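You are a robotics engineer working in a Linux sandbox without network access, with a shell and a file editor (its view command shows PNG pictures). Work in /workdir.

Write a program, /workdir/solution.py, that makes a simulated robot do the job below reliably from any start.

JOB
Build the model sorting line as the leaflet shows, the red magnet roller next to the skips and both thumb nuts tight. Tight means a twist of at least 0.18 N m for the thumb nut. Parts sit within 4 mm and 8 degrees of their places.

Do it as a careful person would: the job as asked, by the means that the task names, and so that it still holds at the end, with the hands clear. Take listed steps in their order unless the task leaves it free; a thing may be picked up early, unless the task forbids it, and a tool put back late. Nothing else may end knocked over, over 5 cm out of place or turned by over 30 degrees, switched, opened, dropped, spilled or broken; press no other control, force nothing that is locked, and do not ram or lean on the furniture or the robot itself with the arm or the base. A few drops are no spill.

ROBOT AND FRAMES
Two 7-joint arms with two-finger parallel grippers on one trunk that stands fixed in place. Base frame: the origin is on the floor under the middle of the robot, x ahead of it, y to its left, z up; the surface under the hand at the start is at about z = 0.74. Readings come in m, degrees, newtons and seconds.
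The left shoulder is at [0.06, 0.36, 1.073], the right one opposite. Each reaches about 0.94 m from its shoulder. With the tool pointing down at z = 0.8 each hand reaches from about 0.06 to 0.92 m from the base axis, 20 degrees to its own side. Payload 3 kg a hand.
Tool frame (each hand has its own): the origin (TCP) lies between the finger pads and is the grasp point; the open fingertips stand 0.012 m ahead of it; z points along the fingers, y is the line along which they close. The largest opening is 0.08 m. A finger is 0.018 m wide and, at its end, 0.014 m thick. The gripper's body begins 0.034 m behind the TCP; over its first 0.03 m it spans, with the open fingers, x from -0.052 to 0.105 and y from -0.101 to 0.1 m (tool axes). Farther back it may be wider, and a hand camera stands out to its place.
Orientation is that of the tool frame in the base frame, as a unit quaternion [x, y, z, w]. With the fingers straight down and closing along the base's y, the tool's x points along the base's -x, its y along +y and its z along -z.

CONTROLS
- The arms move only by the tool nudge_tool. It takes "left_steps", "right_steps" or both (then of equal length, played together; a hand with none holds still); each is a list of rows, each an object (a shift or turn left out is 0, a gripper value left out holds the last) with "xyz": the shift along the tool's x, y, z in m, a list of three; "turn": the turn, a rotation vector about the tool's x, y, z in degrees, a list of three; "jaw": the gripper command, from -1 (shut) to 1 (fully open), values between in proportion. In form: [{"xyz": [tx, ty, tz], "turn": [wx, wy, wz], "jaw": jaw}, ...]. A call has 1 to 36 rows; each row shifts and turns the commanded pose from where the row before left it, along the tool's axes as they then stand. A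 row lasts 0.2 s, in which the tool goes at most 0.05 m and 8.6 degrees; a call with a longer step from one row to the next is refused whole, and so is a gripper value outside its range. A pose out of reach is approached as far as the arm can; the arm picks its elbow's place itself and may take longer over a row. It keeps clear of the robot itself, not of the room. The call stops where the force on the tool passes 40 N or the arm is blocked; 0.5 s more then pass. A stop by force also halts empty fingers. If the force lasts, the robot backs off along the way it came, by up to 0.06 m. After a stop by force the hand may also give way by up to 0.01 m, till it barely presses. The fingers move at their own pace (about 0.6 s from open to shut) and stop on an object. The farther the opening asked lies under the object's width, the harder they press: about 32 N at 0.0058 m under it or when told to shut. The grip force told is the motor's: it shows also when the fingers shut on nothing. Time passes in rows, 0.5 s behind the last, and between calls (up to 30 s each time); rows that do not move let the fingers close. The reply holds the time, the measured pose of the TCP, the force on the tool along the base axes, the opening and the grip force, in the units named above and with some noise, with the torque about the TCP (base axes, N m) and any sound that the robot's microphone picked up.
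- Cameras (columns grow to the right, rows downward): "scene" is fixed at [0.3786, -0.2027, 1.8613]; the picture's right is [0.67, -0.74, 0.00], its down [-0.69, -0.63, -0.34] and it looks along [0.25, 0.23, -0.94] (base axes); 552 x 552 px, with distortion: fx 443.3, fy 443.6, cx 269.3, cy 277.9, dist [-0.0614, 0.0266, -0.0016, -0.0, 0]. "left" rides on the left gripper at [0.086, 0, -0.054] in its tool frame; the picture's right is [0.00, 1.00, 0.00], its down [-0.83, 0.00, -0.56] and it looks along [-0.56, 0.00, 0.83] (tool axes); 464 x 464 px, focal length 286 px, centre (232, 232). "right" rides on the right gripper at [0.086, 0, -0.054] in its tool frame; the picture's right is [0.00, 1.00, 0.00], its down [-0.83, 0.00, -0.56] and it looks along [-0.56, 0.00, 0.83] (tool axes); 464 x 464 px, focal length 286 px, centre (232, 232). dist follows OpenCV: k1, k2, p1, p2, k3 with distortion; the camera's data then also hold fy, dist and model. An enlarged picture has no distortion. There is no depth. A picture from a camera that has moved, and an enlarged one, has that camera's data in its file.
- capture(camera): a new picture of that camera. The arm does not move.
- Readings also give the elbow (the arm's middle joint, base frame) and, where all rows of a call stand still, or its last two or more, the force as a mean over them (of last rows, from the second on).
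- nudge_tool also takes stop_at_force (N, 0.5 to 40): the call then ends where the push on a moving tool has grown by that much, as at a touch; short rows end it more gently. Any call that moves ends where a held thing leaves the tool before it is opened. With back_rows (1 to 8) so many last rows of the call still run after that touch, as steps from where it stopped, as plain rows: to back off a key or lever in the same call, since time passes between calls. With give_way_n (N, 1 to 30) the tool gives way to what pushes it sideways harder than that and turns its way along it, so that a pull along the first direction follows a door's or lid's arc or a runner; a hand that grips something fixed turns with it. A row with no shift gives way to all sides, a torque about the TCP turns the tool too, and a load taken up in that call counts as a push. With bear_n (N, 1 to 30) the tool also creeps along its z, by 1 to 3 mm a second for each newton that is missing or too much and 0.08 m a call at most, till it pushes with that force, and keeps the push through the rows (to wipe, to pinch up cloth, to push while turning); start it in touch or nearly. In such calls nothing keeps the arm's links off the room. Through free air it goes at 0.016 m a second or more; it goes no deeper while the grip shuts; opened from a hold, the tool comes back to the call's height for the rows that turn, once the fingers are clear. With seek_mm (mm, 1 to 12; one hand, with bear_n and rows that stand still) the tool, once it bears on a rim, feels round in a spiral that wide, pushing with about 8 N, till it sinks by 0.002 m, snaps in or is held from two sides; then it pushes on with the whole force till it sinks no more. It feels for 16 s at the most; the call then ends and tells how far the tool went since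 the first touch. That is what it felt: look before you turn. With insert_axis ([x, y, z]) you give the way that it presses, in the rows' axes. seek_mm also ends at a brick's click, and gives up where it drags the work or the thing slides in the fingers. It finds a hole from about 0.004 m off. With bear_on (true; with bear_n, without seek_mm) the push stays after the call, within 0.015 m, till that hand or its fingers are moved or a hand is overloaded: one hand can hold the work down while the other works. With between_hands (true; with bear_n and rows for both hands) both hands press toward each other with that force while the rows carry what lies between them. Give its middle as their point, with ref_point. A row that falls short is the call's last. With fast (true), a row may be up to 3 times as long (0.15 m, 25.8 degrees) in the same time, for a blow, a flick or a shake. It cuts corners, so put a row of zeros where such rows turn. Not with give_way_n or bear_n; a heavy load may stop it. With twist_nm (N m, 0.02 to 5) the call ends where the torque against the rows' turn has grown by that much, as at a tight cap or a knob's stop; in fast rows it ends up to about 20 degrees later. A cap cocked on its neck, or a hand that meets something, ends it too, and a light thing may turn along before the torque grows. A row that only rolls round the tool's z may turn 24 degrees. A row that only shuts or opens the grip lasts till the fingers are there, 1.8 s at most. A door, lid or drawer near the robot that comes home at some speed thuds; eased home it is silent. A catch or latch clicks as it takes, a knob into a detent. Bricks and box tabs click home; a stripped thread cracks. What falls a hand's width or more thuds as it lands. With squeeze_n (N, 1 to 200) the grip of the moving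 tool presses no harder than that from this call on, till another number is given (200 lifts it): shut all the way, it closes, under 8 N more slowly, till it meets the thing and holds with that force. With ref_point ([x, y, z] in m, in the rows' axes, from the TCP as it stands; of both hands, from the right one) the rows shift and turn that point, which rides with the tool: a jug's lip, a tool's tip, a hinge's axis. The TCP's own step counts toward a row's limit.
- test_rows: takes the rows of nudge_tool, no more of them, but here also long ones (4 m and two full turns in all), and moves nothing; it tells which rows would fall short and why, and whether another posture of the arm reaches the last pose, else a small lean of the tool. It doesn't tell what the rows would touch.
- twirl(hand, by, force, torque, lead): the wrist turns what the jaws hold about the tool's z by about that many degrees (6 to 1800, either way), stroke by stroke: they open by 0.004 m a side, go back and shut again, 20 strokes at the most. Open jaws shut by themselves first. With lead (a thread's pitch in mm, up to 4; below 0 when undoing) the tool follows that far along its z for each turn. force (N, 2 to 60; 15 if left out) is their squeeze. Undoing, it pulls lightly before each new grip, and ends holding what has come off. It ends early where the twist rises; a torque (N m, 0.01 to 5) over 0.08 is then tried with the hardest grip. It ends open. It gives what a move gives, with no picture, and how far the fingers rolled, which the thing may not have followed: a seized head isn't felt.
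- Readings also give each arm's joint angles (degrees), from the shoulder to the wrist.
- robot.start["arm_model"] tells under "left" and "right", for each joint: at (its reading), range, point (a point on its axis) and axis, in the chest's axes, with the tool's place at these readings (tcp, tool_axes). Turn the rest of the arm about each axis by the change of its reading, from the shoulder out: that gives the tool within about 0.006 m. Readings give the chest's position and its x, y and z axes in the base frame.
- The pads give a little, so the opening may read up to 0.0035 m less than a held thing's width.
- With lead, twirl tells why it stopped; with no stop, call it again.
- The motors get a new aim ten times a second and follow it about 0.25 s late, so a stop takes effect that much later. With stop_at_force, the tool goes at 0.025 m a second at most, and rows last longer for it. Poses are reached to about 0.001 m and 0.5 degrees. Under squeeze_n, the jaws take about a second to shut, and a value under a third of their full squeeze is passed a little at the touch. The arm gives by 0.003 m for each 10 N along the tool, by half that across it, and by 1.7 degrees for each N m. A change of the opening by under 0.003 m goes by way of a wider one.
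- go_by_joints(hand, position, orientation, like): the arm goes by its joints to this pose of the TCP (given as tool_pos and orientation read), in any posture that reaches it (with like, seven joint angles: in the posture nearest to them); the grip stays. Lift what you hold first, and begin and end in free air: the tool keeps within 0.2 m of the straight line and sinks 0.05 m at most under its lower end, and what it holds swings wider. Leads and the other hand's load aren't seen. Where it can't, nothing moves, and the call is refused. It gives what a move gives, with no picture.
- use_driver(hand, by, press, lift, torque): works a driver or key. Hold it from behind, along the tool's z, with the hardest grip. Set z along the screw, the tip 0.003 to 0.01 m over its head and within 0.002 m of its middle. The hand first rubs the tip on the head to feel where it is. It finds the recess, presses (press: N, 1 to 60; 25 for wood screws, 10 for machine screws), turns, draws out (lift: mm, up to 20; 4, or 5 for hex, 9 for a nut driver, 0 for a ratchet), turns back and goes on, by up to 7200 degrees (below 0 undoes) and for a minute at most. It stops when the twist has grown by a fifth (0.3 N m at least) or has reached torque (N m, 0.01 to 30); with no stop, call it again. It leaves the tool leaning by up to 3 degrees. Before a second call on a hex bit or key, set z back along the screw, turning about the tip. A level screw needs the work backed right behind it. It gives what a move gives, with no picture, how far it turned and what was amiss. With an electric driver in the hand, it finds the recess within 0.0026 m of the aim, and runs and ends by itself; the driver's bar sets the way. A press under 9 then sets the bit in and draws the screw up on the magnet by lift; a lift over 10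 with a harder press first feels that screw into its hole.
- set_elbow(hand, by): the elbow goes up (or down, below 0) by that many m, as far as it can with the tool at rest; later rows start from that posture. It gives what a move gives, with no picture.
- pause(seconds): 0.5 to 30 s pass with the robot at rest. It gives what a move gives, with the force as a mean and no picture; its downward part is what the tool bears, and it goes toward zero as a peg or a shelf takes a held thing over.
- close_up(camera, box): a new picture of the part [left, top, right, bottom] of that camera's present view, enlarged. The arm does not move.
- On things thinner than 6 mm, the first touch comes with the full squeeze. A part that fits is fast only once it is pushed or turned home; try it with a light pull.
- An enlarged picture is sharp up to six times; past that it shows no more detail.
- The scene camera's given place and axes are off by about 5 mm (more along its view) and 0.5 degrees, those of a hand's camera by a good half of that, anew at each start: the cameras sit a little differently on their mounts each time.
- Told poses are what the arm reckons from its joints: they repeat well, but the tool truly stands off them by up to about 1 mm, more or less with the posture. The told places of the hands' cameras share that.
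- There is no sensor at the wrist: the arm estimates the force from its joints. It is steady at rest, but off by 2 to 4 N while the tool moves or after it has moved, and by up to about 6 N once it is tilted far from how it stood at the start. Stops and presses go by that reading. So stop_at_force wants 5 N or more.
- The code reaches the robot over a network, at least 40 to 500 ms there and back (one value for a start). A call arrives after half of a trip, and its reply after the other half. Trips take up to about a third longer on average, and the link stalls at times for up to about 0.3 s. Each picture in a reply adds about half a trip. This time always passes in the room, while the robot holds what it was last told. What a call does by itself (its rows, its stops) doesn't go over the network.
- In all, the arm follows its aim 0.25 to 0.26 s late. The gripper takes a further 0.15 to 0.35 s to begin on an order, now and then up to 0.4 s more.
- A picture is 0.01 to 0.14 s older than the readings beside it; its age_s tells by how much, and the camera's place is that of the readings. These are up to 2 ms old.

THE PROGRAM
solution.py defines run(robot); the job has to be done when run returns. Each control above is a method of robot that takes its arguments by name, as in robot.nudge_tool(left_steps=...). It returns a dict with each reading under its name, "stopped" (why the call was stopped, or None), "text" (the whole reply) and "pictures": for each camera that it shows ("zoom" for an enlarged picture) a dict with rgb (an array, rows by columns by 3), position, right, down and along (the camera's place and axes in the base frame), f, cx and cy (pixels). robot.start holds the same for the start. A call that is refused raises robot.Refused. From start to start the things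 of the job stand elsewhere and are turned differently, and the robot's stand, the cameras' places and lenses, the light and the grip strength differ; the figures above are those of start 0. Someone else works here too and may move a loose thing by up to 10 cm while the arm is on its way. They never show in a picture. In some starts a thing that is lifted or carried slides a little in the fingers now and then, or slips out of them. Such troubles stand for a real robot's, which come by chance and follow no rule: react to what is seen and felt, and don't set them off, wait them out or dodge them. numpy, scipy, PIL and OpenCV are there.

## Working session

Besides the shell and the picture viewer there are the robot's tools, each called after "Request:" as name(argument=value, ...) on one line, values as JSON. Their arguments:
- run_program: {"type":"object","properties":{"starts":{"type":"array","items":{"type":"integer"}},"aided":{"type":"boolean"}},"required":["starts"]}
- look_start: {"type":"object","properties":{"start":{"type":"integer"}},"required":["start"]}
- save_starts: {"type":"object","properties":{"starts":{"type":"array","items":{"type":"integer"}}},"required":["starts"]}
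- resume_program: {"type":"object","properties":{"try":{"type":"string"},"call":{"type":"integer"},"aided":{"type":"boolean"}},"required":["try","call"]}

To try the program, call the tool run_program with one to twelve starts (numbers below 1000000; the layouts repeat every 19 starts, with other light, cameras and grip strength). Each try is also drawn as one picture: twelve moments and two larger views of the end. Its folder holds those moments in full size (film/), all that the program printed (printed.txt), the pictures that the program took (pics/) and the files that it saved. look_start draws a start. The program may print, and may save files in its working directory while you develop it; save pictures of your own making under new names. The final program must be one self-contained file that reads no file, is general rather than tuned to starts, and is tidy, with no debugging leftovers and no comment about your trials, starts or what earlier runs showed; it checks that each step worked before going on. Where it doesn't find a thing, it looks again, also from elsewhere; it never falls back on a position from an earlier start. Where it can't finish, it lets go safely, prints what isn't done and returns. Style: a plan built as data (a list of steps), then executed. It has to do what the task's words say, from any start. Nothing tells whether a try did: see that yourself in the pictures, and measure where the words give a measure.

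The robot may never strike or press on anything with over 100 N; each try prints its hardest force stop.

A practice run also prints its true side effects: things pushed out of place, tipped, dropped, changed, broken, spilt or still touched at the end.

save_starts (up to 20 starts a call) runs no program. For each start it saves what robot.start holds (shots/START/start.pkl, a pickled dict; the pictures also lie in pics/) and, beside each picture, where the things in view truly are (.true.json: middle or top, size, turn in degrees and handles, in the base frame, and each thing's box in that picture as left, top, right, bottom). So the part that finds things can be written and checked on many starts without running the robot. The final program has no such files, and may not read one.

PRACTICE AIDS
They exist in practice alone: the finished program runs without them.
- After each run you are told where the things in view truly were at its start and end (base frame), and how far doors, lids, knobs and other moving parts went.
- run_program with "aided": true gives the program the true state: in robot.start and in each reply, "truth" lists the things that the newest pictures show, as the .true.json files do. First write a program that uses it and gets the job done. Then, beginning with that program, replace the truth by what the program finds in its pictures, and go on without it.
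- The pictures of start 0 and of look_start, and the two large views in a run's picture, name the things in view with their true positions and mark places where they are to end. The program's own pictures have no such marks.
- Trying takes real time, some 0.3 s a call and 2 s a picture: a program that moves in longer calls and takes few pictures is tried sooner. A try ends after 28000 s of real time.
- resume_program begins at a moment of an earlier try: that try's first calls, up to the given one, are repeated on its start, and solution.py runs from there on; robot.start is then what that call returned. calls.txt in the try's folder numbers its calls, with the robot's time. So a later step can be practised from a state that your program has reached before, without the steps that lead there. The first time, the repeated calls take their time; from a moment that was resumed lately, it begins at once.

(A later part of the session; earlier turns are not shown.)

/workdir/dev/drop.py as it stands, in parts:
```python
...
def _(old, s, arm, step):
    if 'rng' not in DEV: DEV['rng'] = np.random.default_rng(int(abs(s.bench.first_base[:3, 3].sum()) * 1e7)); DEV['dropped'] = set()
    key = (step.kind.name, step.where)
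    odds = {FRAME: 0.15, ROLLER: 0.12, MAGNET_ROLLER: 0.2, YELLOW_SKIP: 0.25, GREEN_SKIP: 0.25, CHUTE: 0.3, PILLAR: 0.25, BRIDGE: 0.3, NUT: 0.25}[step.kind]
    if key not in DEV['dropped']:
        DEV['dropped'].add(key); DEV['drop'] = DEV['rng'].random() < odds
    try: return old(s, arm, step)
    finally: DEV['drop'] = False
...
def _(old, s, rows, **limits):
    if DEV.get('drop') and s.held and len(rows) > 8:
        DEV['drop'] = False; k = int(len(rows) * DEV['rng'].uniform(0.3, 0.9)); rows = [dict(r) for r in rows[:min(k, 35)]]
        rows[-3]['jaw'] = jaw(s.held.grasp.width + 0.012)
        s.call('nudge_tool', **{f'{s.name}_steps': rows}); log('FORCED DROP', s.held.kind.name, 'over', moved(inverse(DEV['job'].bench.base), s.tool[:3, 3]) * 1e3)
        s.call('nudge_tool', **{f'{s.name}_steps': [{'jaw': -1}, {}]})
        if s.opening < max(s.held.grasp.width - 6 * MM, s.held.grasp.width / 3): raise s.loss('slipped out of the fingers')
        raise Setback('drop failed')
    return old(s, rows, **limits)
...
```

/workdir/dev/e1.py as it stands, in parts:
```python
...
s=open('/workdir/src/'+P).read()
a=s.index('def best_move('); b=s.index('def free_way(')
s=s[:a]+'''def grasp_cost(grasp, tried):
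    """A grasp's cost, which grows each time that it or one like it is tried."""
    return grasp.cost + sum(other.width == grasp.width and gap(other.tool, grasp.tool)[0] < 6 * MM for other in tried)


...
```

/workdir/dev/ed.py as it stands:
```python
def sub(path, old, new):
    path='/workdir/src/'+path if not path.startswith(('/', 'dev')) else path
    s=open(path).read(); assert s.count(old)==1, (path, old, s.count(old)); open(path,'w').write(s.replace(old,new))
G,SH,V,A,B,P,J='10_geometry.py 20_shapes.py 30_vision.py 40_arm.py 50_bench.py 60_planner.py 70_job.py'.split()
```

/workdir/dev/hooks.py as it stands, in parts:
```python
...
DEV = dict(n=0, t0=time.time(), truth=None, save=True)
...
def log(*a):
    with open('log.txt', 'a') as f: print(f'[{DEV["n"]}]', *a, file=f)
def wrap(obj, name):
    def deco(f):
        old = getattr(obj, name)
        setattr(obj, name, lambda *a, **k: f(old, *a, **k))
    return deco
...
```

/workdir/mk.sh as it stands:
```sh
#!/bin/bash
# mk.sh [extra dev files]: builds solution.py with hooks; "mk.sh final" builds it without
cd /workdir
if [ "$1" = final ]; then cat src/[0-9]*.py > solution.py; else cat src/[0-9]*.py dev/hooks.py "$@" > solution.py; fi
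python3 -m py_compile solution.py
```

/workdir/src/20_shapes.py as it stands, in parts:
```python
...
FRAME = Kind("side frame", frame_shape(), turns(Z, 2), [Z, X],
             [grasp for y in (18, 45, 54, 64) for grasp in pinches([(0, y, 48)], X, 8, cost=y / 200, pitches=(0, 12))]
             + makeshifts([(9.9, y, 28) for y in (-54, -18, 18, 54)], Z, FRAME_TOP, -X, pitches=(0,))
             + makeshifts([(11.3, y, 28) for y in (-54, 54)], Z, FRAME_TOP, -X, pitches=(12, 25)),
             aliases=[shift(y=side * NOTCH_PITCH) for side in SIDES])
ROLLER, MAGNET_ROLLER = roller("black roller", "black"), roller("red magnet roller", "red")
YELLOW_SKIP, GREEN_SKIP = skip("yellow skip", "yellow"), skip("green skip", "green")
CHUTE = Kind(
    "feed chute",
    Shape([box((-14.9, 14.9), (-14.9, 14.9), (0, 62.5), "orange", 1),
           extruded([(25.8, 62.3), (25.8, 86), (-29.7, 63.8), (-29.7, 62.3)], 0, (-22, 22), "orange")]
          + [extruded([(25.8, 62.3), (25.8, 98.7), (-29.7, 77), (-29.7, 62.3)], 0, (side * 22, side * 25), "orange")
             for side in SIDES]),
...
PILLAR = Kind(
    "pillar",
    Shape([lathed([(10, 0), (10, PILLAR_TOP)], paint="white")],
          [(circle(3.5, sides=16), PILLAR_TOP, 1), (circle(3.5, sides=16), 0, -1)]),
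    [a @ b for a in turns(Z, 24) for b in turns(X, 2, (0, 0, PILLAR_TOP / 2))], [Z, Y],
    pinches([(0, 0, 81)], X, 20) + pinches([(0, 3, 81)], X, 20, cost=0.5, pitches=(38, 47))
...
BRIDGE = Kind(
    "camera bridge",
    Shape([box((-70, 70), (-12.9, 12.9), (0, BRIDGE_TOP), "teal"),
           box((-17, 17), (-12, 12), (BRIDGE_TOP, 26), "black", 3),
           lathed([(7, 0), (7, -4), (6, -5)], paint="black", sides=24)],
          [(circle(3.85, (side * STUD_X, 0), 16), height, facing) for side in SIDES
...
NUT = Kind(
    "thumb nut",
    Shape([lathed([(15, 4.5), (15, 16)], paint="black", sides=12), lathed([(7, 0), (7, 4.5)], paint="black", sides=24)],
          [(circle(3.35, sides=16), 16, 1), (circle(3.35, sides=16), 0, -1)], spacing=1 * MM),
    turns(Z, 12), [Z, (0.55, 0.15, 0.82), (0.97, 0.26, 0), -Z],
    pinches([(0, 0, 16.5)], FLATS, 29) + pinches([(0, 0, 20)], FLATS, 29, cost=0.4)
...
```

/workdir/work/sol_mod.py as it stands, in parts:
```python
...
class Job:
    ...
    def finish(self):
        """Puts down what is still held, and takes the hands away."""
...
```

View /workdir/work/a.png

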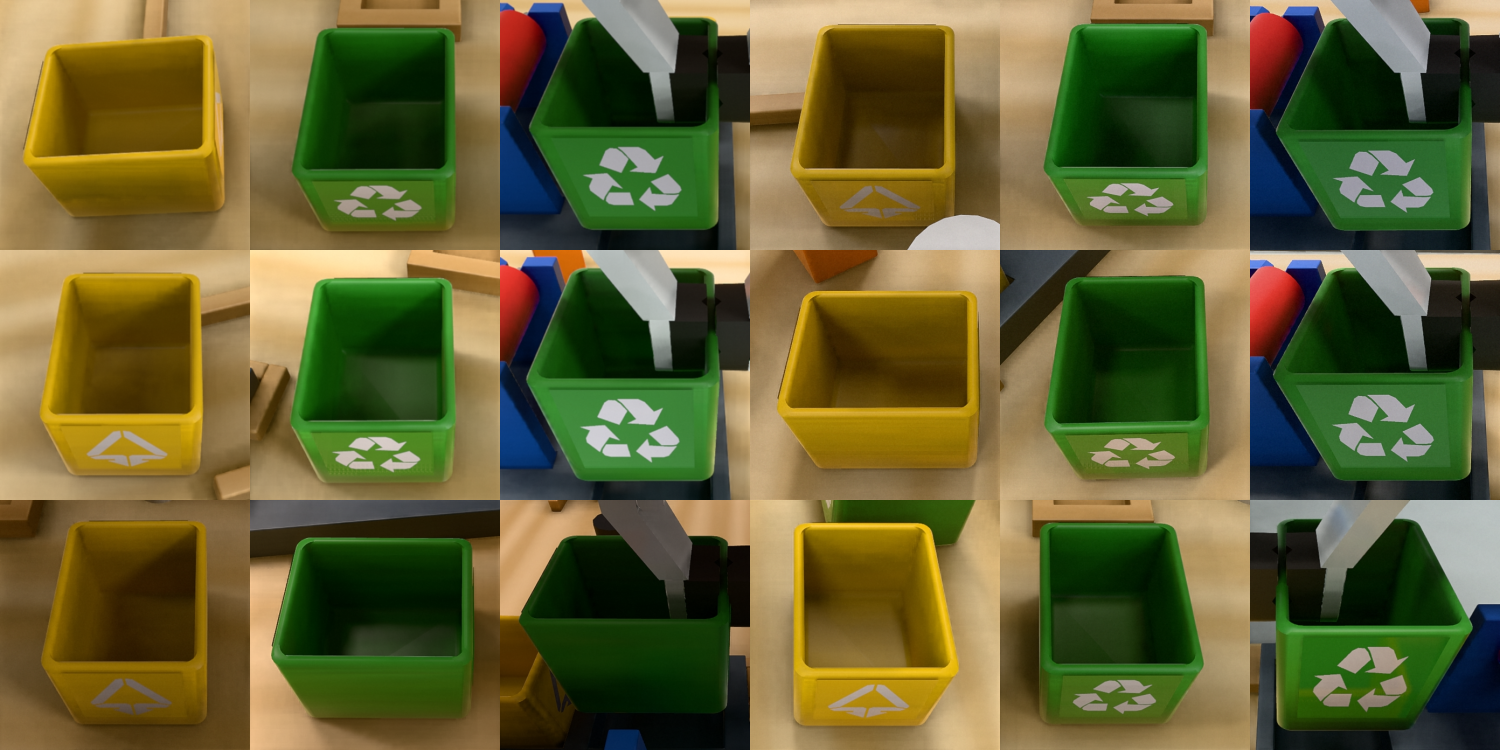

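```bash
cd /workdir; rm -rf runs/033_*/pics runs/030_*/pics runs/031_*/pics; cp -r src work/src_035; python3 - <<'E'
import sys; sys.path.insert(0,'dev')
from ed import *
sub('dev/drop.py',"uniform(0.3, 0.9)","uniform(0.12, 0.75)")
sub('dev/drop.py',"k = int(len(rows) * DEV['rng'].uniform(0.12, 0.75));","k = max(3, int(len(rows) * DEV['rng'].uniform(0.12, 0.75)));")
sub('dev/drop.py',"{FRAME: 0.15, ROLLER: 0.12, MAGNET_ROLLER: 0.2, YELLOW_SKIP: 0.25, GREEN_SKIP: 0.25, CHUTE: 0.3, PILLAR: 0.25, BRIDGE: 0.3, NUT: 0.25}","{FRAME: 0.25, ROLLER: 0.1, MAGNET_ROLLER: 0.2, YELLOW_SKIP: 0.3, GREEN_SKIP: 0.3, CHUTE: 0.55, PILLAR: 0.4, BRIDGE: 0.45, NUT: 0.25}")
sub('dev/drop.py',"< 0.09)","< 0.03)")
open('dev/drop.py','a').write('''
@wrap(Job, 'work')
def _(old, s):
    s.todo = s.todo[:15]
    while s.todo:
        try: old(s)
        except Impasse as e:
            st = s.todo[0]; log('IMPASSE', st.kind.name, e); print('IMPASSE', st.kind.name, e); s.finish()
            gone = {FRAME: (ROLLER, MAGNET_ROLLER), PILLAR: (BRIDGE, NUT), BRIDGE: (NUT,)}.get(st.kind, ())
            s.todo, s.setbacks, s.tried = [x for x in s.todo[1:] if x.kind not in gone], [], []
_print = print
def print(*a):
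    if not str(a[0]).startswith('Setback'): _print(*a)
''')
E
./mk.sh dev/drop.py; df -h . | tail -1
```

```text
/dev/vda        252G  7.8G   74G  10% /
```

Request:
run_program(starts=[171,174,176,178,181,185,188,191,192,194,199,201])

```text
start 171: the program crashed; ended at 13 s after 8 calls; force stops 0; side effects: none; picture: runs/036_start171/film.png
truly, at the start (base frame, m): side frame middle [0.722, 0.325, 0.779], turned -90.0 degrees; pillar middle [0.765, -0.26, 0.79], turned -90.0 degrees; green skip middle [0.68, -0.193, 0.768], turned 91.0 degrees; side frame middle [0.778, 0.325, 0.779], turned -90.0 degrees; pillar middle [0.765, -0.32, 0.79], turned -90.0 degrees; yellow skip middle [0.647, -0.358, 0.768], turned -176.0 degrees; roller middle [0.625, 0.405, 0.762], turned -90.0 degrees; roller middle [0.625, 0.325, 0.762], turned -90.0 degrees; roller middle [0.625, 0.285, 0.762], turned -90.0 degrees; roller middle [0.625, 0.245, 0.762], turned -90.0 degrees; magnet roller middle [0.625, 0.365, 0.762], turned -90.0 degrees; feed chute middle [0.758, 0.041, 0.798], turned 164.0 degrees; camera bridge middle [0.824, -0.392, 0.756], turned 5.0 degrees; thumb nut middle [0.574, -0.193, 0.756], turned 26.0 degrees; thumb nut middle [0.5, -0.279, 0.749], turned 27.0 degrees; sorting line base middle [0.6, 0.033, 0.809], turned -90.0 degrees
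truly, at the end (base frame, m): side frame middle [0.722, 0.325, 0.779], turned -90.0 degrees; pillar middle [0.765, -0.26, 0.79], turned -90.0 degrees; green skip middle [0.68, -0.193, 0.768], turned 91.0 degrees; side frame middle [0.778, 0.325, 0.779], turned -90.0 degrees; pillar middle [0.765, -0.32, 0.79], turned -90.0 degrees; yellow skip middle [0.647, -0.358, 0.768], turned -176.0 degrees; roller middle [0.625, 0.405, 0.762], turned -90.0 degrees; roller middle [0.625, 0.325, 0.762], turned -90.0 degrees; roller middle [0.625, 0.285, 0.762], turned -90.0 degrees; roller middle [0.625, 0.245, 0.762], turned -90.0 degrees; magnet roller middle [0.625, 0.365, 0.762], turned -90.0 degrees; feed chute middle [0.758, 0.041, 0.798], turned 164.0 degrees; camera bridge middle [0.824, -0.392, 0.756], turned 5.0 degrees; thumb nut middle [0.574, -0.193, 0.756], turned 26.0 degrees; thumb nut middle [0.5, -0.279, 0.749], turned 27.0 degrees; orange t-shirt middle [0.604, 0.607, 0.77], its own corners (two of the hem, then the upper outer ends) [[0.636, 0.618, 0.748], [0.61, 0.625, 0.741], [0.545, 0.693, 0.741], [0.631, 0.507, 0.742]], the middle of its top edge [0.56, 0.59, 0.742], 22% lying open
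Traceback (most recent call last):
  File "solution.py", line 2163, in run
    try: (globals().get('dev_run') or _run)(robot)
         ~~~~~~~~~~~~~~~~~~~~~~~~~~~~~~~~~~^^^^^^^
  File "solution.py", line 2026, in run
    job.get_bearings()
    ~~~~~~~~~~~~~~~~^^
  File "solution.py", line 1681, in get_bearings
    if not self.find_base(first):
           ~~~~~~~~~~~~~~^^^^^^^
  File "solution.py", line 1704, in find_base
    fit = arm.calibrate(view, rough)
  File "solution.py", line 2046, in <lambda>
    setattr(obj, name, lambda *a, **k: f(old, *a, **k))
                                       ~^^^^^^^^^^^^^^
  File "solution.py", line 2093, in _
    b = old(s, view, base); log(s.name, 'mount', tw(inverse(NOMINAL_MOUNT) @ s.mount), 'base', tw(b.place), round(b.support, 2)); snap('calib', view, [(BASE, b.place)]); return b
                            ~~~^^^^^^^^^^^^^^^^^^^^^^^^^^^^^^^^^^^^^^^^^^^^^^^^^^^^^^^^^^^^^^^^^^^^^^^^^^^^^^^^^^^^^^^^^^^^^^^^^
  File "solution.py", line 2042, in log
    with open('log.txt', 'a') as f: print(f'[{DEV["n"]}]', *a, file=f)
                                    ~~~~~^^^^^^^^^^^^^^^^^^^^^^^^^^^^^
TypeError: print() got an unexpected keyword argument 'file'

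During handling of the above exception, another exception occurred:

Traceback (most recent call last):
  File "solution.py", line 2182, in run
    _run2(robot); log('JMAX', DEV.get('jmax'))
    ~~~~~^^^^^^^
  File "solution.py", line 2164, in run
    except (Exception, KeyboardInterrupt): log(traceback.format_exc()[-900:])
                                           ~~~^^^^^^^^^^^^^^^^^^^^^^^^^^^^^^^
  File "solution.py", line 2042, in log
    with open('log.txt', 'a') as f: print(f'[{DEV["n"]}]', *a, file=f)
                                    ~~~~~^^^^^^^^^^^^^^^^^^^^^^^^^^^^^
TypeError: print() got an unexpected keyword argument 'file'

start 174: the program crashed; ended at 13 s after 8 calls; force stops 0; side effects: none; picture: runs/036_start174/film.png
truly, at the start (base frame, m): side frame middle [0.722, 0.325, 0.779], turned -90.0 degrees; pillar middle [0.765, -0.26, 0.79], turned -90.0 degrees; green skip middle [0.721, -0.109, 0.768], turned -155.0 degrees; side frame middle [0.778, 0.325, 0.779], turned -90.0 degrees; pillar middle [0.765, -0.32, 0.79], turned -90.0 degrees; yellow skip middle [0.662, -0.206, 0.768], turned 50.0 degrees; roller middle [0.625, 0.405, 0.762], turned -90.0 degrees; roller middle [0.625, 0.325, 0.762], turned -90.0 degrees; roller middle [0.625, 0.285, 0.762], turned -90.0 degrees; roller middle [0.625, 0.245, 0.762], turned -90.0 degrees; magnet roller middle [0.625, 0.365, 0.762], turned -90.0 degrees; feed chute middle [0.761, -0.386, 0.79], turned -98.0 degrees; camera bridge middle [0.496, -0.203, 0.757], turned 150.0 degrees; thumb nut middle [0.6, -0.185, 0.756], turned -90.0 degrees; thumb nut middle [0.6, -0.255, 0.756], turned -90.0 degrees; sorting line base middle [0.6, 0.033, 0.809], turned -90.0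 degrees
truly, at the end (base frame, m): side frame middle [0.722, 0.325, 0.779], turned -90.0 degrees; pillar middle [0.765, -0.26, 0.79], turned -90.0 degrees; green skip middle [0.721, -0.109, 0.768], turned -155.0 degrees; side frame middle [0.778, 0.325, 0.779], turned -90.0 degrees; pillar middle [0.765, -0.32, 0.79], turned -90.0 degrees; yellow skip middle [0.662, -0.206, 0.768], turned 50.0 degrees; roller middle [0.625, 0.405, 0.762], turned -90.0 degrees; roller middle [0.625, 0.325, 0.762], turned -90.0 degrees; roller middle [0.625, 0.285, 0.762], turned -90.0 degrees; roller middle [0.625, 0.245, 0.762], turned -90.0 degrees; magnet roller middle [0.625, 0.365, 0.762], turned -90.0 degrees; feed chute middle [0.761, -0.386, 0.79], turned -98.0 degrees; camera bridge middle [0.496, -0.203, 0.757], turned 150.0 degrees; thumb nut middle [0.6, -0.185, 0.756], turned -90.0 degrees; thumb nut middle [0.6, -0.255, 0.756], turned -90.0 degrees; orange t-shirt middle [0.604, 0.607, 0.77], its own corners (two of the hem, then the upper outer ends) [[0.636, 0.618, 0.748], [0.61, 0.625, 0.741], [0.545, 0.693, 0.741], [0.631, 0.507, 0.742]], the middle of its top edge [0.56, 0.59, 0.742], 22% lying open
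Traceback (most recent call last):
  File "solution.py", line 2163, in run
    try: (globals().get('dev_run') or _run)(robot)
         ~~~~~~~~~~~~~~~~~~~~~~~~~~~~~~~~~~^^^^^^^
  File "solution.py", line 2026, in run
    job.get_bearings()
    ~~~~~~~~~~~~~~~~^^
  File "solution.py", line 1681, in get_bearings
    if not self.find_base(first):
           ~~~~~~~~~~~~~~^^^^^^^
  File "solution.py", line 1704, in find_base
    fit = arm.calibrate(view, rough)
  File "solution.py", line 2046, in <lambda>
    setattr(obj, name, lambda *a, **k: f(old, *a, **k))
                                       ~^^^^^^^^^^^^^^
  File "solution.py", line 2093, in _
    b = old(s, view, base); log(s.name, 'mount', tw(inverse(NOMINAL_MOUNT) @ s.mount), 'base', tw(b.place), round(b.support, 2)); snap('calib', view, [(BASE, b.place)]); return b
                            ~~~^^^^^^^^^^^^^^^^^^^^^^^^^^^^^^^^^^^^^^^^^^^^^^^^^^^^^^^^^^^^^^^^^^^^^^^^^^^^^^^^^^^^^^^^^^^^^^^^^
  File "solution.py", line 2042, in log
    with open('log.txt', 'a') as f: print(f'[{DEV["n"]}]', *a, file=f)
                                    ~~~~~^^^^^^^^^^^^^^^^^^^^^^^^^^^^^
TypeError: print() got an unexpected keyword argument 'file'

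During handling of the above exception, another exception occurred:

Traceback (most recent call last):
  File "solution.py", line 2182, in run
    _run2(robot); log('JMAX', DEV.get('jmax'))
    ~~~~~^^^^^^^
  File "solution.py", line 2164, in run
    except (Exception, KeyboardInterrupt): log(traceback.format_exc()[-900:])
                                           ~~~^^^^^^^^^^^^^^^^^^^^^^^^^^^^^^^
  File "solution.py", line 2042, in log
    with open('log.txt', 'a') as f: print(f'[{DEV["n"]}]', *a, file=f)
                                    ~~~~~^^^^^^^^^^^^^^^^^^^^^^^^^^^^^
TypeError: print() got an unexpected keyword argument 'file'

start 176: the program crashed; ended at 14 s after 8 calls; force stops 0; side effects: none; picture: runs/036_start176/film.png
truly, at the start (base frame, m): side frame middle [0.722, 0.275, 0.779], turned -90.0 degrees; pillar middle [0.765, -0.31, 0.79], turned -90.0 degrees; green skip middle [0.68, -0.235, 0.768], turned -90.0 degrees; side frame middle [0.778, 0.275, 0.779], turned -90.0 degrees; pillar middle [0.765, -0.37, 0.79], turned -90.0 degrees; yellow skip middle [0.68, -0.31, 0.768], turned -90.0 degrees; roller middle [0.625, 0.355, 0.762], turned -90.0 degrees; roller middle [0.625, 0.275, 0.762], turned -90.0 degrees; roller middle [0.625, 0.235, 0.762], turned -90.0 degrees; roller middle [0.625, 0.195, 0.762], turned -90.0 degrees; magnet roller middle [0.625, 0.315, 0.762], turned -90.0 degrees; feed chute middle [0.842, -0.31, 0.79], turned -171.0 degrees; camera bridge middle [0.645, -0.377, 0.767], turned -90.0 degrees; thumb nut middle [0.543, -0.225, 0.756], turned -151.0 degrees; thumb nut middle [0.541, -0.288, 0.756], turned -35.0 degrees; sorting line base middle [0.6, -0.017, 0.809], turned -90.0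 degrees
truly, at the end (base frame, m): side frame middle [0.722, 0.275, 0.779], turned -90.0 degrees; pillar middle [0.765, -0.31, 0.79], turned -90.0 degrees; green skip middle [0.68, -0.235, 0.768], turned -90.0 degrees; side frame middle [0.778, 0.275, 0.779], turned -90.0 degrees; pillar middle [0.765, -0.37, 0.79], turned -90.0 degrees; yellow skip middle [0.68, -0.31, 0.768], turned -90.0 degrees; roller middle [0.625, 0.355, 0.762], turned -90.0 degrees; roller middle [0.625, 0.275, 0.762], turned -90.0 degrees; roller middle [0.625, 0.235, 0.762], turned -90.0 degrees; roller middle [0.625, 0.195, 0.762], turned -90.0 degrees; magnet roller middle [0.625, 0.315, 0.762], turned -90.0 degrees; feed chute middle [0.842, -0.31, 0.79], turned -171.0 degrees; camera bridge middle [0.645, -0.377, 0.767], turned -90.0 degrees; thumb nut middle [0.543, -0.225, 0.756], turned -151.0 degrees; thumb nut middle [0.541, -0.288, 0.756], turned -35.0 degrees; orange t-shirt middle [0.604, 0.557, 0.77], its own corners (two of the hem, then the upper outer ends) [[0.636, 0.568, 0.748], [0.61, 0.575, 0.741], [0.546, 0.643, 0.741], [0.631, 0.457, 0.742]], the middle of its top edge [0.56, 0.54, 0.742], 22% lying open
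Traceback (most recent call last):
  File "solution.py", line 2163, in run
    try: (globals().get('dev_run') or _run)(robot)
         ~~~~~~~~~~~~~~~~~~~~~~~~~~~~~~~~~~^^^^^^^
  File "solution.py", line 2026, in run
    job.get_bearings()
    ~~~~~~~~~~~~~~~~^^
  File "solution.py", line 1681, in get_bearings
    if not self.find_base(first):
           ~~~~~~~~~~~~~~^^^^^^^
  File "solution.py", line 1704, in find_base
    fit = arm.calibrate(view, rough)
  File "solution.py", line 2046, in <lambda>
    setattr(obj, name, lambda *a, **k: f(old, *a, **k))
                                       ~^^^^^^^^^^^^^^
  File "solution.py", line 2093, in _
    b = old(s, view, base); log(s.name, 'mount', tw(inverse(NOMINAL_MOUNT) @ s.mount), 'base', tw(b.place), round(b.support, 2)); snap('calib', view, [(BASE, b.place)]); return b
                            ~~~^^^^^^^^^^^^^^^^^^^^^^^^^^^^^^^^^^^^^^^^^^^^^^^^^^^^^^^^^^^^^^^^^^^^^^^^^^^^^^^^^^^^^^^^^^^^^^^^^
  File "solution.py", line 2042, in log
    with open('log.txt', 'a') as f: print(f'[{DEV["n"]}]', *a, file=f)
                                    ~~~~~^^^^^^^^^^^^^^^^^^^^^^^^^^^^^
TypeError: print() got an unexpected keyword argument 'file'

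During handling of the above exception, another exception occurred:

Traceback (most recent call last):
  File "solution.py", line 2182, in run
    _run2(robot); log('JMAX', DEV.get('jmax'))
    ~~~~~^^^^^^^
  File "solution.py", line 2164, in run
    except (Exception, KeyboardInterrupt): log(traceback.format_exc()[-900:])
                                           ~~~^^^^^^^^^^^^^^^^^^^^^^^^^^^^^^^
  File "solution.py", line 2042, in log
    with open('log.txt', 'a') as f: print(f'[{DEV["n"]}]', *a, file=f)
                                    ~~~~~^^^^^^^^^^^^^^^^^^^^^^^^^^^^^
TypeError: print() got an unexpected keyword argument 'file'

start 178: the program crashed; ended at 13 s after 8 calls; force stops 0; side effects: none; picture: runs/036_start178/film.png
truly, at the start (base frame, m): side frame middle [0.722, 0.325, 0.779], turned -90.0 degrees; pillar middle [0.765, -0.26, 0.79], turned -90.0 degrees; green skip middle [0.68, -0.185, 0.768], turned -90.0 degrees; side frame middle [0.778, 0.325, 0.779], turned -90.0 degrees; pillar middle [0.765, -0.32, 0.79], turned -90.0 degrees; yellow skip middle [0.665, -0.261, 0.768], turned 46.0 degrees; roller middle [0.625, 0.404, 0.762], turned -90.0 degrees; roller middle [0.625, 0.324, 0.762], turned -90.0 degrees; roller middle [0.625, 0.284, 0.762], turned -90.0 degrees; roller middle [0.625, 0.244, 0.762], turned -90.0 degrees; magnet roller middle [0.625, 0.364, 0.762], turned -90.0 degrees; feed chute middle [0.729, -0.091, 0.798], turned -31.0 degrees; camera bridge middle [0.802, -0.409, 0.755], turned -112.0 degrees; thumb nut middle [0.517, -0.161, 0.756], turned 97.0 degrees; thumb nut middle [0.514, -0.281, 0.756], turned -87.0 degrees; sorting line base middle [0.6, 0.033, 0.809], turned -90.0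 degrees
truly, at the end (base frame, m): side frame middle [0.722, 0.325, 0.779], turned -90.0 degrees; pillar middle [0.765, -0.26, 0.79], turned -90.0 degrees; green skip middle [0.68, -0.185, 0.768], turned -90.0 degrees; side frame middle [0.778, 0.325, 0.779], turned -90.0 degrees; pillar middle [0.765, -0.32, 0.79], turned -90.0 degrees; yellow skip middle [0.665, -0.261, 0.768], turned 46.0 degrees; roller middle [0.625, 0.404, 0.762], turned -90.0 degrees; roller middle [0.625, 0.324, 0.762], turned -90.0 degrees; roller middle [0.625, 0.284, 0.762], turned -90.0 degrees; roller middle [0.625, 0.244, 0.762], turned -90.0 degrees; magnet roller middle [0.625, 0.364, 0.762], turned -90.0 degrees; feed chute middle [0.729, -0.091, 0.798], turned -31.0 degrees; camera bridge middle [0.802, -0.409, 0.755], turned -112.0 degrees; thumb nut middle [0.517, -0.161, 0.756], turned 97.0 degrees; thumb nut middle [0.514, -0.281, 0.756], turned -87.0 degrees; orange t-shirt middle [0.604, 0.607, 0.77], its own corners (two of the hem, then the upper outer ends) [[0.636, 0.618, 0.748], [0.61, 0.625, 0.741], [0.546, 0.693, 0.741], [0.631, 0.507, 0.742]], the middle of its top edge [0.56, 0.59, 0.742], 22% lying open
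Traceback (most recent call last):
  File "solution.py", line 2163, in run
    try: (globals().get('dev_run') or _run)(robot)
         ~~~~~~~~~~~~~~~~~~~~~~~~~~~~~~~~~~^^^^^^^
  File "solution.py", line 2026, in run
    job.get_bearings()
    ~~~~~~~~~~~~~~~~^^
  File "solution.py", line 1681, in get_bearings
    if not self.find_base(first):
           ~~~~~~~~~~~~~~^^^^^^^
  File "solution.py", line 1704, in find_base
    fit = arm.calibrate(view, rough)
  File "solution.py", line 2046, in <lambda>
    setattr(obj, name, lambda *a, **k: f(old, *a, **k))
                                       ~^^^^^^^^^^^^^^
  File "solution.py", line 2093, in _
    b = old(s, view, base); log(s.name, 'mount', tw(inverse(NOMINAL_MOUNT) @ s.mount), 'base', tw(b.place), round(b.support, 2)); snap('calib', view, [(BASE, b.place)]); return b
                            ~~~^^^^^^^^^^^^^^^^^^^^^^^^^^^^^^^^^^^^^^^^^^^^^^^^^^^^^^^^^^^^^^^^^^^^^^^^^^^^^^^^^^^^^^^^^^^^^^^^^
  File "solution.py", line 2042, in log
    with open('log.txt', 'a') as f: print(f'[{DEV["n"]}]', *a, file=f)
                                    ~~~~~^^^^^^^^^^^^^^^^^^^^^^^^^^^^^
TypeError: print() got an unexpected keyword argument 'file'

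During handling of the above exception, another exception occurred:

Traceback (most recent call last):
  File "solution.py", line 2182, in run
    _run2(robot); log('JMAX', DEV.get('jmax'))
    ~~~~~^^^^^^^
  File "solution.py", line 2164, in run
    except (Exception, KeyboardInterrupt): log(traceback.format_exc()[-900:])
                                           ~~~^^^^^^^^^^^^^^^^^^^^^^^^^^^^^^^
  File "solution.py", line 2042, in log
    with open('log.txt', 'a') as f: print(f'[{DEV["n"]}]', *a, file=f)
                                    ~~~~~^^^^^^^^^^^^^^^^^^^^^^^^^^^^^
TypeError: print() got an unexpected keyword argument 'file'

start 181: the program crashed; ended at 14 s after 8 calls; force stops 0; side effects: none; picture: runs/036_start181/film.png
truly, at the start (base frame, m): side frame middle [0.722, 0.325, 0.779], turned -90.0 degrees; pillar middle [0.765, -0.26, 0.79], turned -90.0 degrees; green skip middle [0.741, -0.082, 0.768], turned -74.0 degrees; side frame middle [0.778, 0.325, 0.779], turned -90.0 degrees; pillar middle [0.765, -0.32, 0.79], turned -90.0 degrees; yellow skip middle [0.667, -0.251, 0.768], turned 95.0 degrees; roller middle [0.625, 0.405, 0.762], turned -90.0 degrees; roller middle [0.625, 0.325, 0.762], turned -90.0 degrees; roller middle [0.625, 0.285, 0.762], turned -90.0 degrees; roller middle [0.625, 0.245, 0.762], turned -90.0 degrees; magnet roller middle [0.625, 0.365, 0.762], turned -90.0 degrees; feed chute middle [0.453, -0.234, 0.764], turned 178.0 degrees; camera bridge middle [0.533, -0.324, 0.763], turned 68.0 degrees; thumb nut middle [0.645, -0.199, 0.756], turned 178.0 degrees; thumb nut middle [0.6, -0.255, 0.756], turned -90.0 degrees; sorting line base middle [0.6, 0.033, 0.809], turned -90.0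 degrees
truly, at the end (base frame, m): side frame middle [0.722, 0.325, 0.779], turned -90.0 degrees; pillar middle [0.765, -0.26, 0.79], turned -90.0 degrees; green skip middle [0.741, -0.082, 0.768], turned -74.0 degrees; side frame middle [0.778, 0.325, 0.779], turned -90.0 degrees; pillar middle [0.765, -0.32, 0.79], turned -90.0 degrees; yellow skip middle [0.667, -0.251, 0.768], turned 95.0 degrees; roller middle [0.625, 0.405, 0.762], turned -90.0 degrees; roller middle [0.625, 0.325, 0.762], turned -90.0 degrees; roller middle [0.625, 0.285, 0.762], turned -90.0 degrees; roller middle [0.625, 0.245, 0.762], turned -90.0 degrees; magnet roller middle [0.625, 0.365, 0.762], turned -90.0 degrees; feed chute middle [0.453, -0.234, 0.764], turned 178.0 degrees; camera bridge middle [0.533, -0.324, 0.763], turned 68.0 degrees; thumb nut middle [0.645, -0.199, 0.756], turned 178.0 degrees; thumb nut middle [0.6, -0.255, 0.756], turned -90.0 degrees; orange t-shirt middle [0.604, 0.607, 0.77], its own corners (two of the hem, then the upper outer ends) [[0.636, 0.618, 0.748], [0.61, 0.625, 0.741], [0.545, 0.693, 0.741], [0.631, 0.507, 0.742]], the middle of its top edge [0.56, 0.59, 0.742], 22% lying open
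Traceback (most recent call last):
  File "solution.py", line 2163, in run
    try: (globals().get('dev_run') or _run)(robot)
         ~~~~~~~~~~~~~~~~~~~~~~~~~~~~~~~~~~^^^^^^^
  File "solution.py", line 2026, in run
    job.get_bearings()
    ~~~~~~~~~~~~~~~~^^
  File "solution.py", line 1681, in get_bearings
    if not self.find_base(first):
           ~~~~~~~~~~~~~~^^^^^^^
  File "solution.py", line 1704, in find_base
    fit = arm.calibrate(view, rough)
  File "solution.py", line 2046, in <lambda>
    setattr(obj, name, lambda *a, **k: f(old, *a, **k))
                                       ~^^^^^^^^^^^^^^
  File "solution.py", line 2093, in _
    b = old(s, view, base); log(s.name, 'mount', tw(inverse(NOMINAL_MOUNT) @ s.mount), 'base', tw(b.place), round(b.support, 2)); snap('calib', view, [(BASE, b.place)]); return b
                            ~~~^^^^^^^^^^^^^^^^^^^^^^^^^^^^^^^^^^^^^^^^^^^^^^^^^^^^^^^^^^^^^^^^^^^^^^^^^^^^^^^^^^^^^^^^^^^^^^^^^
  File "solution.py", line 2042, in log
    with open('log.txt', 'a') as f: print(f'[{DEV["n"]}]', *a, file=f)
                                    ~~~~~^^^^^^^^^^^^^^^^^^^^^^^^^^^^^
TypeError: print() got an unexpected keyword argument 'file'

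During handling of the above exception, another exception occurred:

Traceback (most recent call last):
  File "solution.py", line 2182, in run
    _run2(robot); log('JMAX', DEV.get('jmax'))
    ~~~~~^^^^^^^
  File "solution.py", line 2164, in run
    except (Exception, KeyboardInterrupt): log(traceback.format_exc()[-900:])
                                           ~~~^^^^^^^^^^^^^^^^^^^^^^^^^^^^^^^
  File "solution.py", line 2042, in log
    with open('log.txt', 'a') as f: print(f'[{DEV["n"]}]', *a, file=f)
                                    ~~~~~^^^^^^^^^^^^^^^^^^^^^^^^^^^^^
TypeError: print() got an unexpected keyword argument 'file'

start 185: the program crashed; ended at 19 s after 8 calls; force stops 0; side effects: none; picture: runs/036_start185/film.png
truly, at the start (base frame, m): side frame middle [0.722, 0.325, 0.779], turned -90.0 degrees; pillar middle [0.765, -0.26, 0.79], turned -90.0 degrees; green skip middle [0.666, -0.177, 0.768], turned -32.0 degrees; side frame middle [0.778, 0.325, 0.779], turned -90.0 degrees; pillar middle [0.765, -0.32, 0.79], turned -90.0 degrees; yellow skip middle [0.68, -0.26, 0.768], turned -90.0 degrees; roller middle [0.625, 0.404, 0.762], turned -90.0 degrees; roller middle [0.625, 0.324, 0.762], turned -90.0 degrees; roller middle [0.625, 0.284, 0.762], turned -90.0 degrees; roller middle [0.625, 0.244, 0.762], turned -90.0 degrees; magnet roller middle [0.625, 0.364, 0.762], turned -90.0 degrees; feed chute middle [0.75, 0.013, 0.798], turned -132.0 degrees; camera bridge middle [0.816, -0.376, 0.755], turned -81.0 degrees; thumb nut middle [0.562, -0.174, 0.756], turned 175.0 degrees; thumb nut middle [0.523, -0.305, 0.756], turned 140.0 degrees; red napkin middle [0.634, -0.5, 0.752], its own corners [[0.665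, -0.527, 0.741], [0.621, -0.574, 0.761], [0.582, -0.536, 0.752], [0.709, -0.42, 0.741]], 33% lying open
truly, at the end (base frame, m): side frame middle [0.722, 0.325, 0.779], turned -90.0 degrees; pillar middle [0.765, -0.26, 0.79], turned -90.0 degrees; green skip middle [0.666, -0.177, 0.768], turned -32.0 degrees; side frame middle [0.778, 0.325, 0.779], turned -90.0 degrees; pillar middle [0.765, -0.32, 0.79], turned -90.0 degrees; yellow skip middle [0.68, -0.26, 0.768], turned -90.0 degrees; roller middle [0.625, 0.404, 0.762], turned -90.0 degrees; roller middle [0.625, 0.324, 0.762], turned -90.0 degrees; roller middle [0.625, 0.284, 0.762], turned -90.0 degrees; roller middle [0.625, 0.244, 0.762], turned -90.0 degrees; magnet roller middle [0.625, 0.364, 0.762], turned -90.0 degrees; feed chute middle [0.75, 0.013, 0.798], turned -132.0 degrees; camera bridge middle [0.816, -0.376, 0.755], turned -81.0 degrees; thumb nut middle [0.562, -0.174, 0.756], turned 175.0 degrees; thumb nut middle [0.523, -0.305, 0.756], turned 140.0 degrees; orange t-shirt middle [0.604, 0.607, 0.77], its own corners (two of the hem, then the upper outer ends) [[0.636, 0.618, 0.748], [0.61, 0.625, 0.741], [0.546, 0.693, 0.741], [0.631, 0.507, 0.742]], the middle of its top edge [0.56, 0.59, 0.742], 22% lying open
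Traceback (most recent call last):
  File "solution.py", line 2163, in run
    try: (globals().get('dev_run') or _run)(robot)
         ~~~~~~~~~~~~~~~~~~~~~~~~~~~~~~~~~~^^^^^^^
  File "solution.py", line 2026, in run
    job.get_bearings()
    ~~~~~~~~~~~~~~~~^^
  File "solution.py", line 1681, in get_bearings
    if not self.find_base(first):
           ~~~~~~~~~~~~~~^^^^^^^
  File "solution.py", line 1704, in find_base
    fit = arm.calibrate(view, rough)
  File "solution.py", line 2046, in <lambda>
    setattr(obj, name, lambda *a, **k: f(old, *a, **k))
                                       ~^^^^^^^^^^^^^^
  File "solution.py", line 2093, in _
    b = old(s, view, base); log(s.name, 'mount', tw(inverse(NOMINAL_MOUNT) @ s.mount), 'base', tw(b.place), round(b.support, 2)); snap('calib', view, [(BASE, b.place)]); return b
                            ~~~^^^^^^^^^^^^^^^^^^^^^^^^^^^^^^^^^^^^^^^^^^^^^^^^^^^^^^^^^^^^^^^^^^^^^^^^^^^^^^^^^^^^^^^^^^^^^^^^^
  File "solution.py", line 2042, in log
    with open('log.txt', 'a') as f: print(f'[{DEV["n"]}]', *a, file=f)
                                    ~~~~~^^^^^^^^^^^^^^^^^^^^^^^^^^^^^
TypeError: print() got an unexpected keyword argument 'file'

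During handling of the above exception, another exception occurred:

Traceback (most recent call last):
  File "solution.py", line 2182, in run
    _run2(robot); log('JMAX', DEV.get('jmax'))
    ~~~~~^^^^^^^
  File "solution.py", line 2164, in run
    except (Exception, KeyboardInterrupt): log(traceback.format_exc()[-900:])
                                           ~~~^^^^^^^^^^^^^^^^^^^^^^^^^^^^^^^
  File "solution.py", line 2042, in log
    with open('log.txt', 'a') as f: print(f'[{DEV["n"]}]', *a, file=f)
                                    ~~~~~^^^^^^^^^^^^^^^^^^^^^^^^^^^^^
TypeError: print() got an unexpected keyword argument 'file'

start 188: the program crashed; ended at 18 s after 8 calls; force stops 0; side effects: none; picture: runs/036_start188/film.png
truly, at the start (base frame, m): side frame middle [0.772, 0.225, 0.779], turned -90.0 degrees; pillar middle [0.815, -0.36, 0.79], turned -90.0 degrees; green skip middle [0.714, -0.291, 0.768], turned -135.0 degrees; side frame middle [0.828, 0.225, 0.779], turned -90.0 degrees; pillar middle [0.815, -0.42, 0.79], turned -90.0 degrees; yellow skip middle [0.73, -0.36, 0.768], turned -90.0 degrees; roller middle [0.675, 0.305, 0.762], turned -90.0 degrees; roller middle [0.675, 0.225, 0.762], turned -90.0 degrees; roller middle [0.675, 0.185, 0.762], turned -90.0 degrees; roller middle [0.675, 0.145, 0.762], turned -90.0 degrees; magnet roller middle [0.675, 0.265, 0.762], turned -90.0 degrees; feed chute middle [0.775, -0.089, 0.798], turned -98.0 degrees; camera bridge middle [0.899, -0.456, 0.755], turned -44.0 degrees; thumb nut middle [0.567, -0.26, 0.756], turned 35.0 degrees; thumb nut middle [0.601, -0.344, 0.756], turned -23.0 degrees; sorting line base middle [0.65, -0.067, 0.809], turned -90.0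 degrees
truly, at the end (base frame, m): side frame middle [0.772, 0.225, 0.779], turned -90.0 degrees; pillar middle [0.815, -0.36, 0.79], turned -90.0 degrees; green skip middle [0.714, -0.291, 0.768], turned -135.0 degrees; side frame middle [0.828, 0.225, 0.779], turned -90.0 degrees; pillar middle [0.815, -0.42, 0.79], turned -90.0 degrees; yellow skip middle [0.73, -0.36, 0.768], turned -90.0 degrees; roller middle [0.675, 0.305, 0.762], turned -90.0 degrees; roller middle [0.675, 0.225, 0.762], turned -90.0 degrees; roller middle [0.675, 0.185, 0.762], turned -90.0 degrees; roller middle [0.675, 0.145, 0.762], turned -90.0 degrees; magnet roller middle [0.675, 0.265, 0.762], turned -90.0 degrees; feed chute middle [0.775, -0.089, 0.798], turned -98.0 degrees; camera bridge middle [0.899, -0.456, 0.755], turned -44.0 degrees; thumb nut middle [0.567, -0.26, 0.756], turned 35.0 degrees; thumb nut middle [0.601, -0.344, 0.756], turned -23.0 degrees; orange t-shirt middle [0.654, 0.507, 0.77], its own corners (two of the hem, then the upper outer ends) [[0.686, 0.518, 0.748], [0.66, 0.525, 0.741], [0.596, 0.593, 0.741], [0.681, 0.407, 0.742]], the middle of its top edge [0.61, 0.49, 0.742], 22% lying open
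Traceback (most recent call last):
  File "solution.py", line 2163, in run
    try: (globals().get('dev_run') or _run)(robot)
         ~~~~~~~~~~~~~~~~~~~~~~~~~~~~~~~~~~^^^^^^^
  File "solution.py", line 2026, in run
    job.get_bearings()
    ~~~~~~~~~~~~~~~~^^
  File "solution.py", line 1681, in get_bearings
    if not self.find_base(first):
           ~~~~~~~~~~~~~~^^^^^^^
  File "solution.py", line 1704, in find_base
    fit = arm.calibrate(view, rough)
  File "solution.py", line 2046, in <lambda>
    setattr(obj, name, lambda *a, **k: f(old, *a, **k))
                                       ~^^^^^^^^^^^^^^
  File "solution.py", line 2093, in _
    b = old(s, view, base); log(s.name, 'mount', tw(inverse(NOMINAL_MOUNT) @ s.mount), 'base', tw(b.place), round(b.support, 2)); snap('calib', view, [(BASE, b.place)]); return b
                            ~~~^^^^^^^^^^^^^^^^^^^^^^^^^^^^^^^^^^^^^^^^^^^^^^^^^^^^^^^^^^^^^^^^^^^^^^^^^^^^^^^^^^^^^^^^^^^^^^^^^
  File "solution.py", line 2042, in log
    with open('log.txt', 'a') as f: print(f'[{DEV["n"]}]', *a, file=f)
                                    ~~~~~^^^^^^^^^^^^^^^^^^^^^^^^^^^^^
TypeError: print() got an unexpected keyword argument 'file'

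During handling of the above exception, another exception occurred:

Traceback (most recent call last):
  File "solution.py", line 2182, in run
    _run2(robot); log('JMAX', DEV.get('jmax'))
    ~~~~~^^^^^^^
  File "solution.py", line 2164, in run
    except (Exception, KeyboardInterrupt): log(traceback.format_exc()[-900:])
                                           ~~~^^^^^^^^^^^^^^^^^^^^^^^^^^^^^^^
  File "solution.py", line 2042, in log
    with open('log.txt', 'a') as f: print(f'[{DEV["n"]}]', *a, file=f)
                                    ~~~~~^^^^^^^^^^^^^^^^^^^^^^^^^^^^^
TypeError: print() got an unexpected keyword argument 'file'

start 191: the program crashed; ended at 19 s after 10 calls; force stops 0; side effects: none; picture: runs/036_start191/film.png
truly, at the start (base frame, m): side frame middle [0.722, 0.375, 0.779], turned -90.0 degrees; pillar middle [0.765, -0.21, 0.79], turned -90.0 degrees; green skip middle [0.68, -0.135, 0.768], turned -90.0 degrees; side frame middle [0.778, 0.375, 0.779], turned -90.0 degrees; pillar middle [0.765, -0.27, 0.79], turned -90.0 degrees; yellow skip middle [0.68, -0.21, 0.768], turned -90.0 degrees; roller middle [0.625, 0.455, 0.762], turned -90.0 degrees; roller middle [0.625, 0.375, 0.762], turned -90.0 degrees; roller middle [0.625, 0.335, 0.762], turned -90.0 degrees; roller middle [0.625, 0.295, 0.762], turned -90.0 degrees; magnet roller middle [0.625, 0.415, 0.762], turned -90.0 degrees; feed chute middle [0.602, -0.136, 0.798], turned 70.0 degrees; camera bridge middle [0.832, -0.294, 0.755], turned -173.0 degrees; thumb nut middle [0.513, -0.178, 0.756], turned -88.0 degrees; thumb nut middle [0.61, -0.237, 0.756], turned 32.0 degrees; red napkin middle [0.634, -0.45, 0.752], its own corners [[0.666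, -0.476, 0.741], [0.622, -0.523, 0.761], [0.582, -0.486, 0.752], [0.71, -0.369, 0.741]], 33% lying open
truly, at the end (base frame, m): side frame middle [0.722, 0.375, 0.779], turned -90.0 degrees; pillar middle [0.765, -0.21, 0.79], turned -90.0 degrees; green skip middle [0.68, -0.135, 0.768], turned -90.0 degrees; side frame middle [0.778, 0.375, 0.779], turned -90.0 degrees; pillar middle [0.765, -0.27, 0.79], turned -90.0 degrees; yellow skip middle [0.68, -0.21, 0.768], turned -90.0 degrees; roller middle [0.625, 0.455, 0.762], turned -90.0 degrees; roller middle [0.625, 0.375, 0.762], turned -90.0 degrees; roller middle [0.625, 0.335, 0.762], turned -90.0 degrees; roller middle [0.625, 0.295, 0.762], turned -90.0 degrees; magnet roller middle [0.625, 0.415, 0.762], turned -90.0 degrees; feed chute middle [0.602, -0.136, 0.798], turned 70.0 degrees; camera bridge middle [0.832, -0.294, 0.755], turned -173.0 degrees; thumb nut middle [0.513, -0.178, 0.756], turned -88.0 degrees; thumb nut middle [0.61, -0.237, 0.756], turned 32.0 degrees; orange t-shirt middle [0.604, 0.657, 0.77], its own corners (two of the hem, then the upper outer ends) [[0.636, 0.668, 0.748], [0.61, 0.675, 0.741], [0.545, 0.743, 0.741], [0.631, 0.557, 0.742]], the middle of its top edge [0.56, 0.64, 0.742], 22% lying open
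Traceback (most recent call last):
  File "solution.py", line 2163, in run
    try: (globals().get('dev_run') or _run)(robot)
         ~~~~~~~~~~~~~~~~~~~~~~~~~~~~~~~~~~^^^^^^^
  File "solution.py", line 2026, in run
    job.get_bearings()
    ~~~~~~~~~~~~~~~~^^
  File "solution.py", line 1681, in get_bearings
    if not self.find_base(first):
           ~~~~~~~~~~~~~~^^^^^^^
  File "solution.py", line 1704, in find_base
    fit = arm.calibrate(view, rough)
  File "solution.py", line 2046, in <lambda>
    setattr(obj, name, lambda *a, **k: f(old, *a, **k))
                                       ~^^^^^^^^^^^^^^
  File "solution.py", line 2093, in _
    b = old(s, view, base); log(s.name, 'mount', tw(inverse(NOMINAL_MOUNT) @ s.mount), 'base', tw(b.place), round(b.support, 2)); snap('calib', view, [(BASE, b.place)]); return b
                            ~~~^^^^^^^^^^^^^^^^^^^^^^^^^^^^^^^^^^^^^^^^^^^^^^^^^^^^^^^^^^^^^^^^^^^^^^^^^^^^^^^^^^^^^^^^^^^^^^^^^
  File "solution.py", line 2042, in log
    with open('log.txt', 'a') as f: print(f'[{DEV["n"]}]', *a, file=f)
                                    ~~~~~^^^^^^^^^^^^^^^^^^^^^^^^^^^^^
TypeError: print() got an unexpected keyword argument 'file'

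During handling of the above exception, another exception occurred:

Traceback (most recent call last):
  File "solution.py", line 2182, in run
    _run2(robot); log('JMAX', DEV.get('jmax'))
    ~~~~~^^^^^^^
  File "solution.py", line 2164, in run
    except (Exception, KeyboardInterrupt): log(traceback.format_exc()[-900:])
                                           ~~~^^^^^^^^^^^^^^^^^^^^^^^^^^^^^^^
  File "solution.py", line 2042, in log
    with open('log.txt', 'a') as f: print(f'[{DEV["n"]}]', *a, file=f)
                                    ~~~~~^^^^^^^^^^^^^^^^^^^^^^^^^^^^^
TypeError: print() got an unexpected keyword argument 'file'

start 192: the program crashed; ended at 17 s after 8 calls; force stops 0; side effects: none; picture: runs/036_start192/film.png
truly, at the start (base frame, m): side frame middle [0.772, 0.275, 0.779], turned -90.0 degrees; pillar middle [0.815, -0.31, 0.79], turned -90.0 degrees; green skip middle [0.73, -0.235, 0.768], turned -90.0 degrees; side frame middle [0.828, 0.275, 0.779], turned -90.0 degrees; pillar middle [0.815, -0.37, 0.79], turned -90.0 degrees; yellow skip middle [0.708, -0.31, 0.768], turned -61.0 degrees; roller middle [0.675, 0.354, 0.762], turned -90.0 degrees; roller middle [0.675, 0.274, 0.762], turned -90.0 degrees; roller middle [0.675, 0.234, 0.762], turned -90.0 degrees; roller middle [0.675, 0.194, 0.762], turned -90.0 degrees; magnet roller middle [0.675, 0.314, 0.762], turned -90.0 degrees; feed chute middle [0.905, -0.326, 0.79], turned -85.0 degrees; camera bridge middle [0.601, -0.386, 0.764], turned -95.0 degrees; thumb nut middle [0.561, -0.214, 0.756], turned -144.0 degrees; thumb nut middle [0.613, -0.333, 0.756], turned 58.0 degrees; red napkin middle [0.684, -0.55, 0.752], its own corners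 [[0.715, -0.577, 0.741], [0.671, -0.624, 0.761], [0.632, -0.586, 0.752], [0.759, -0.47, 0.741]], 33% lying open
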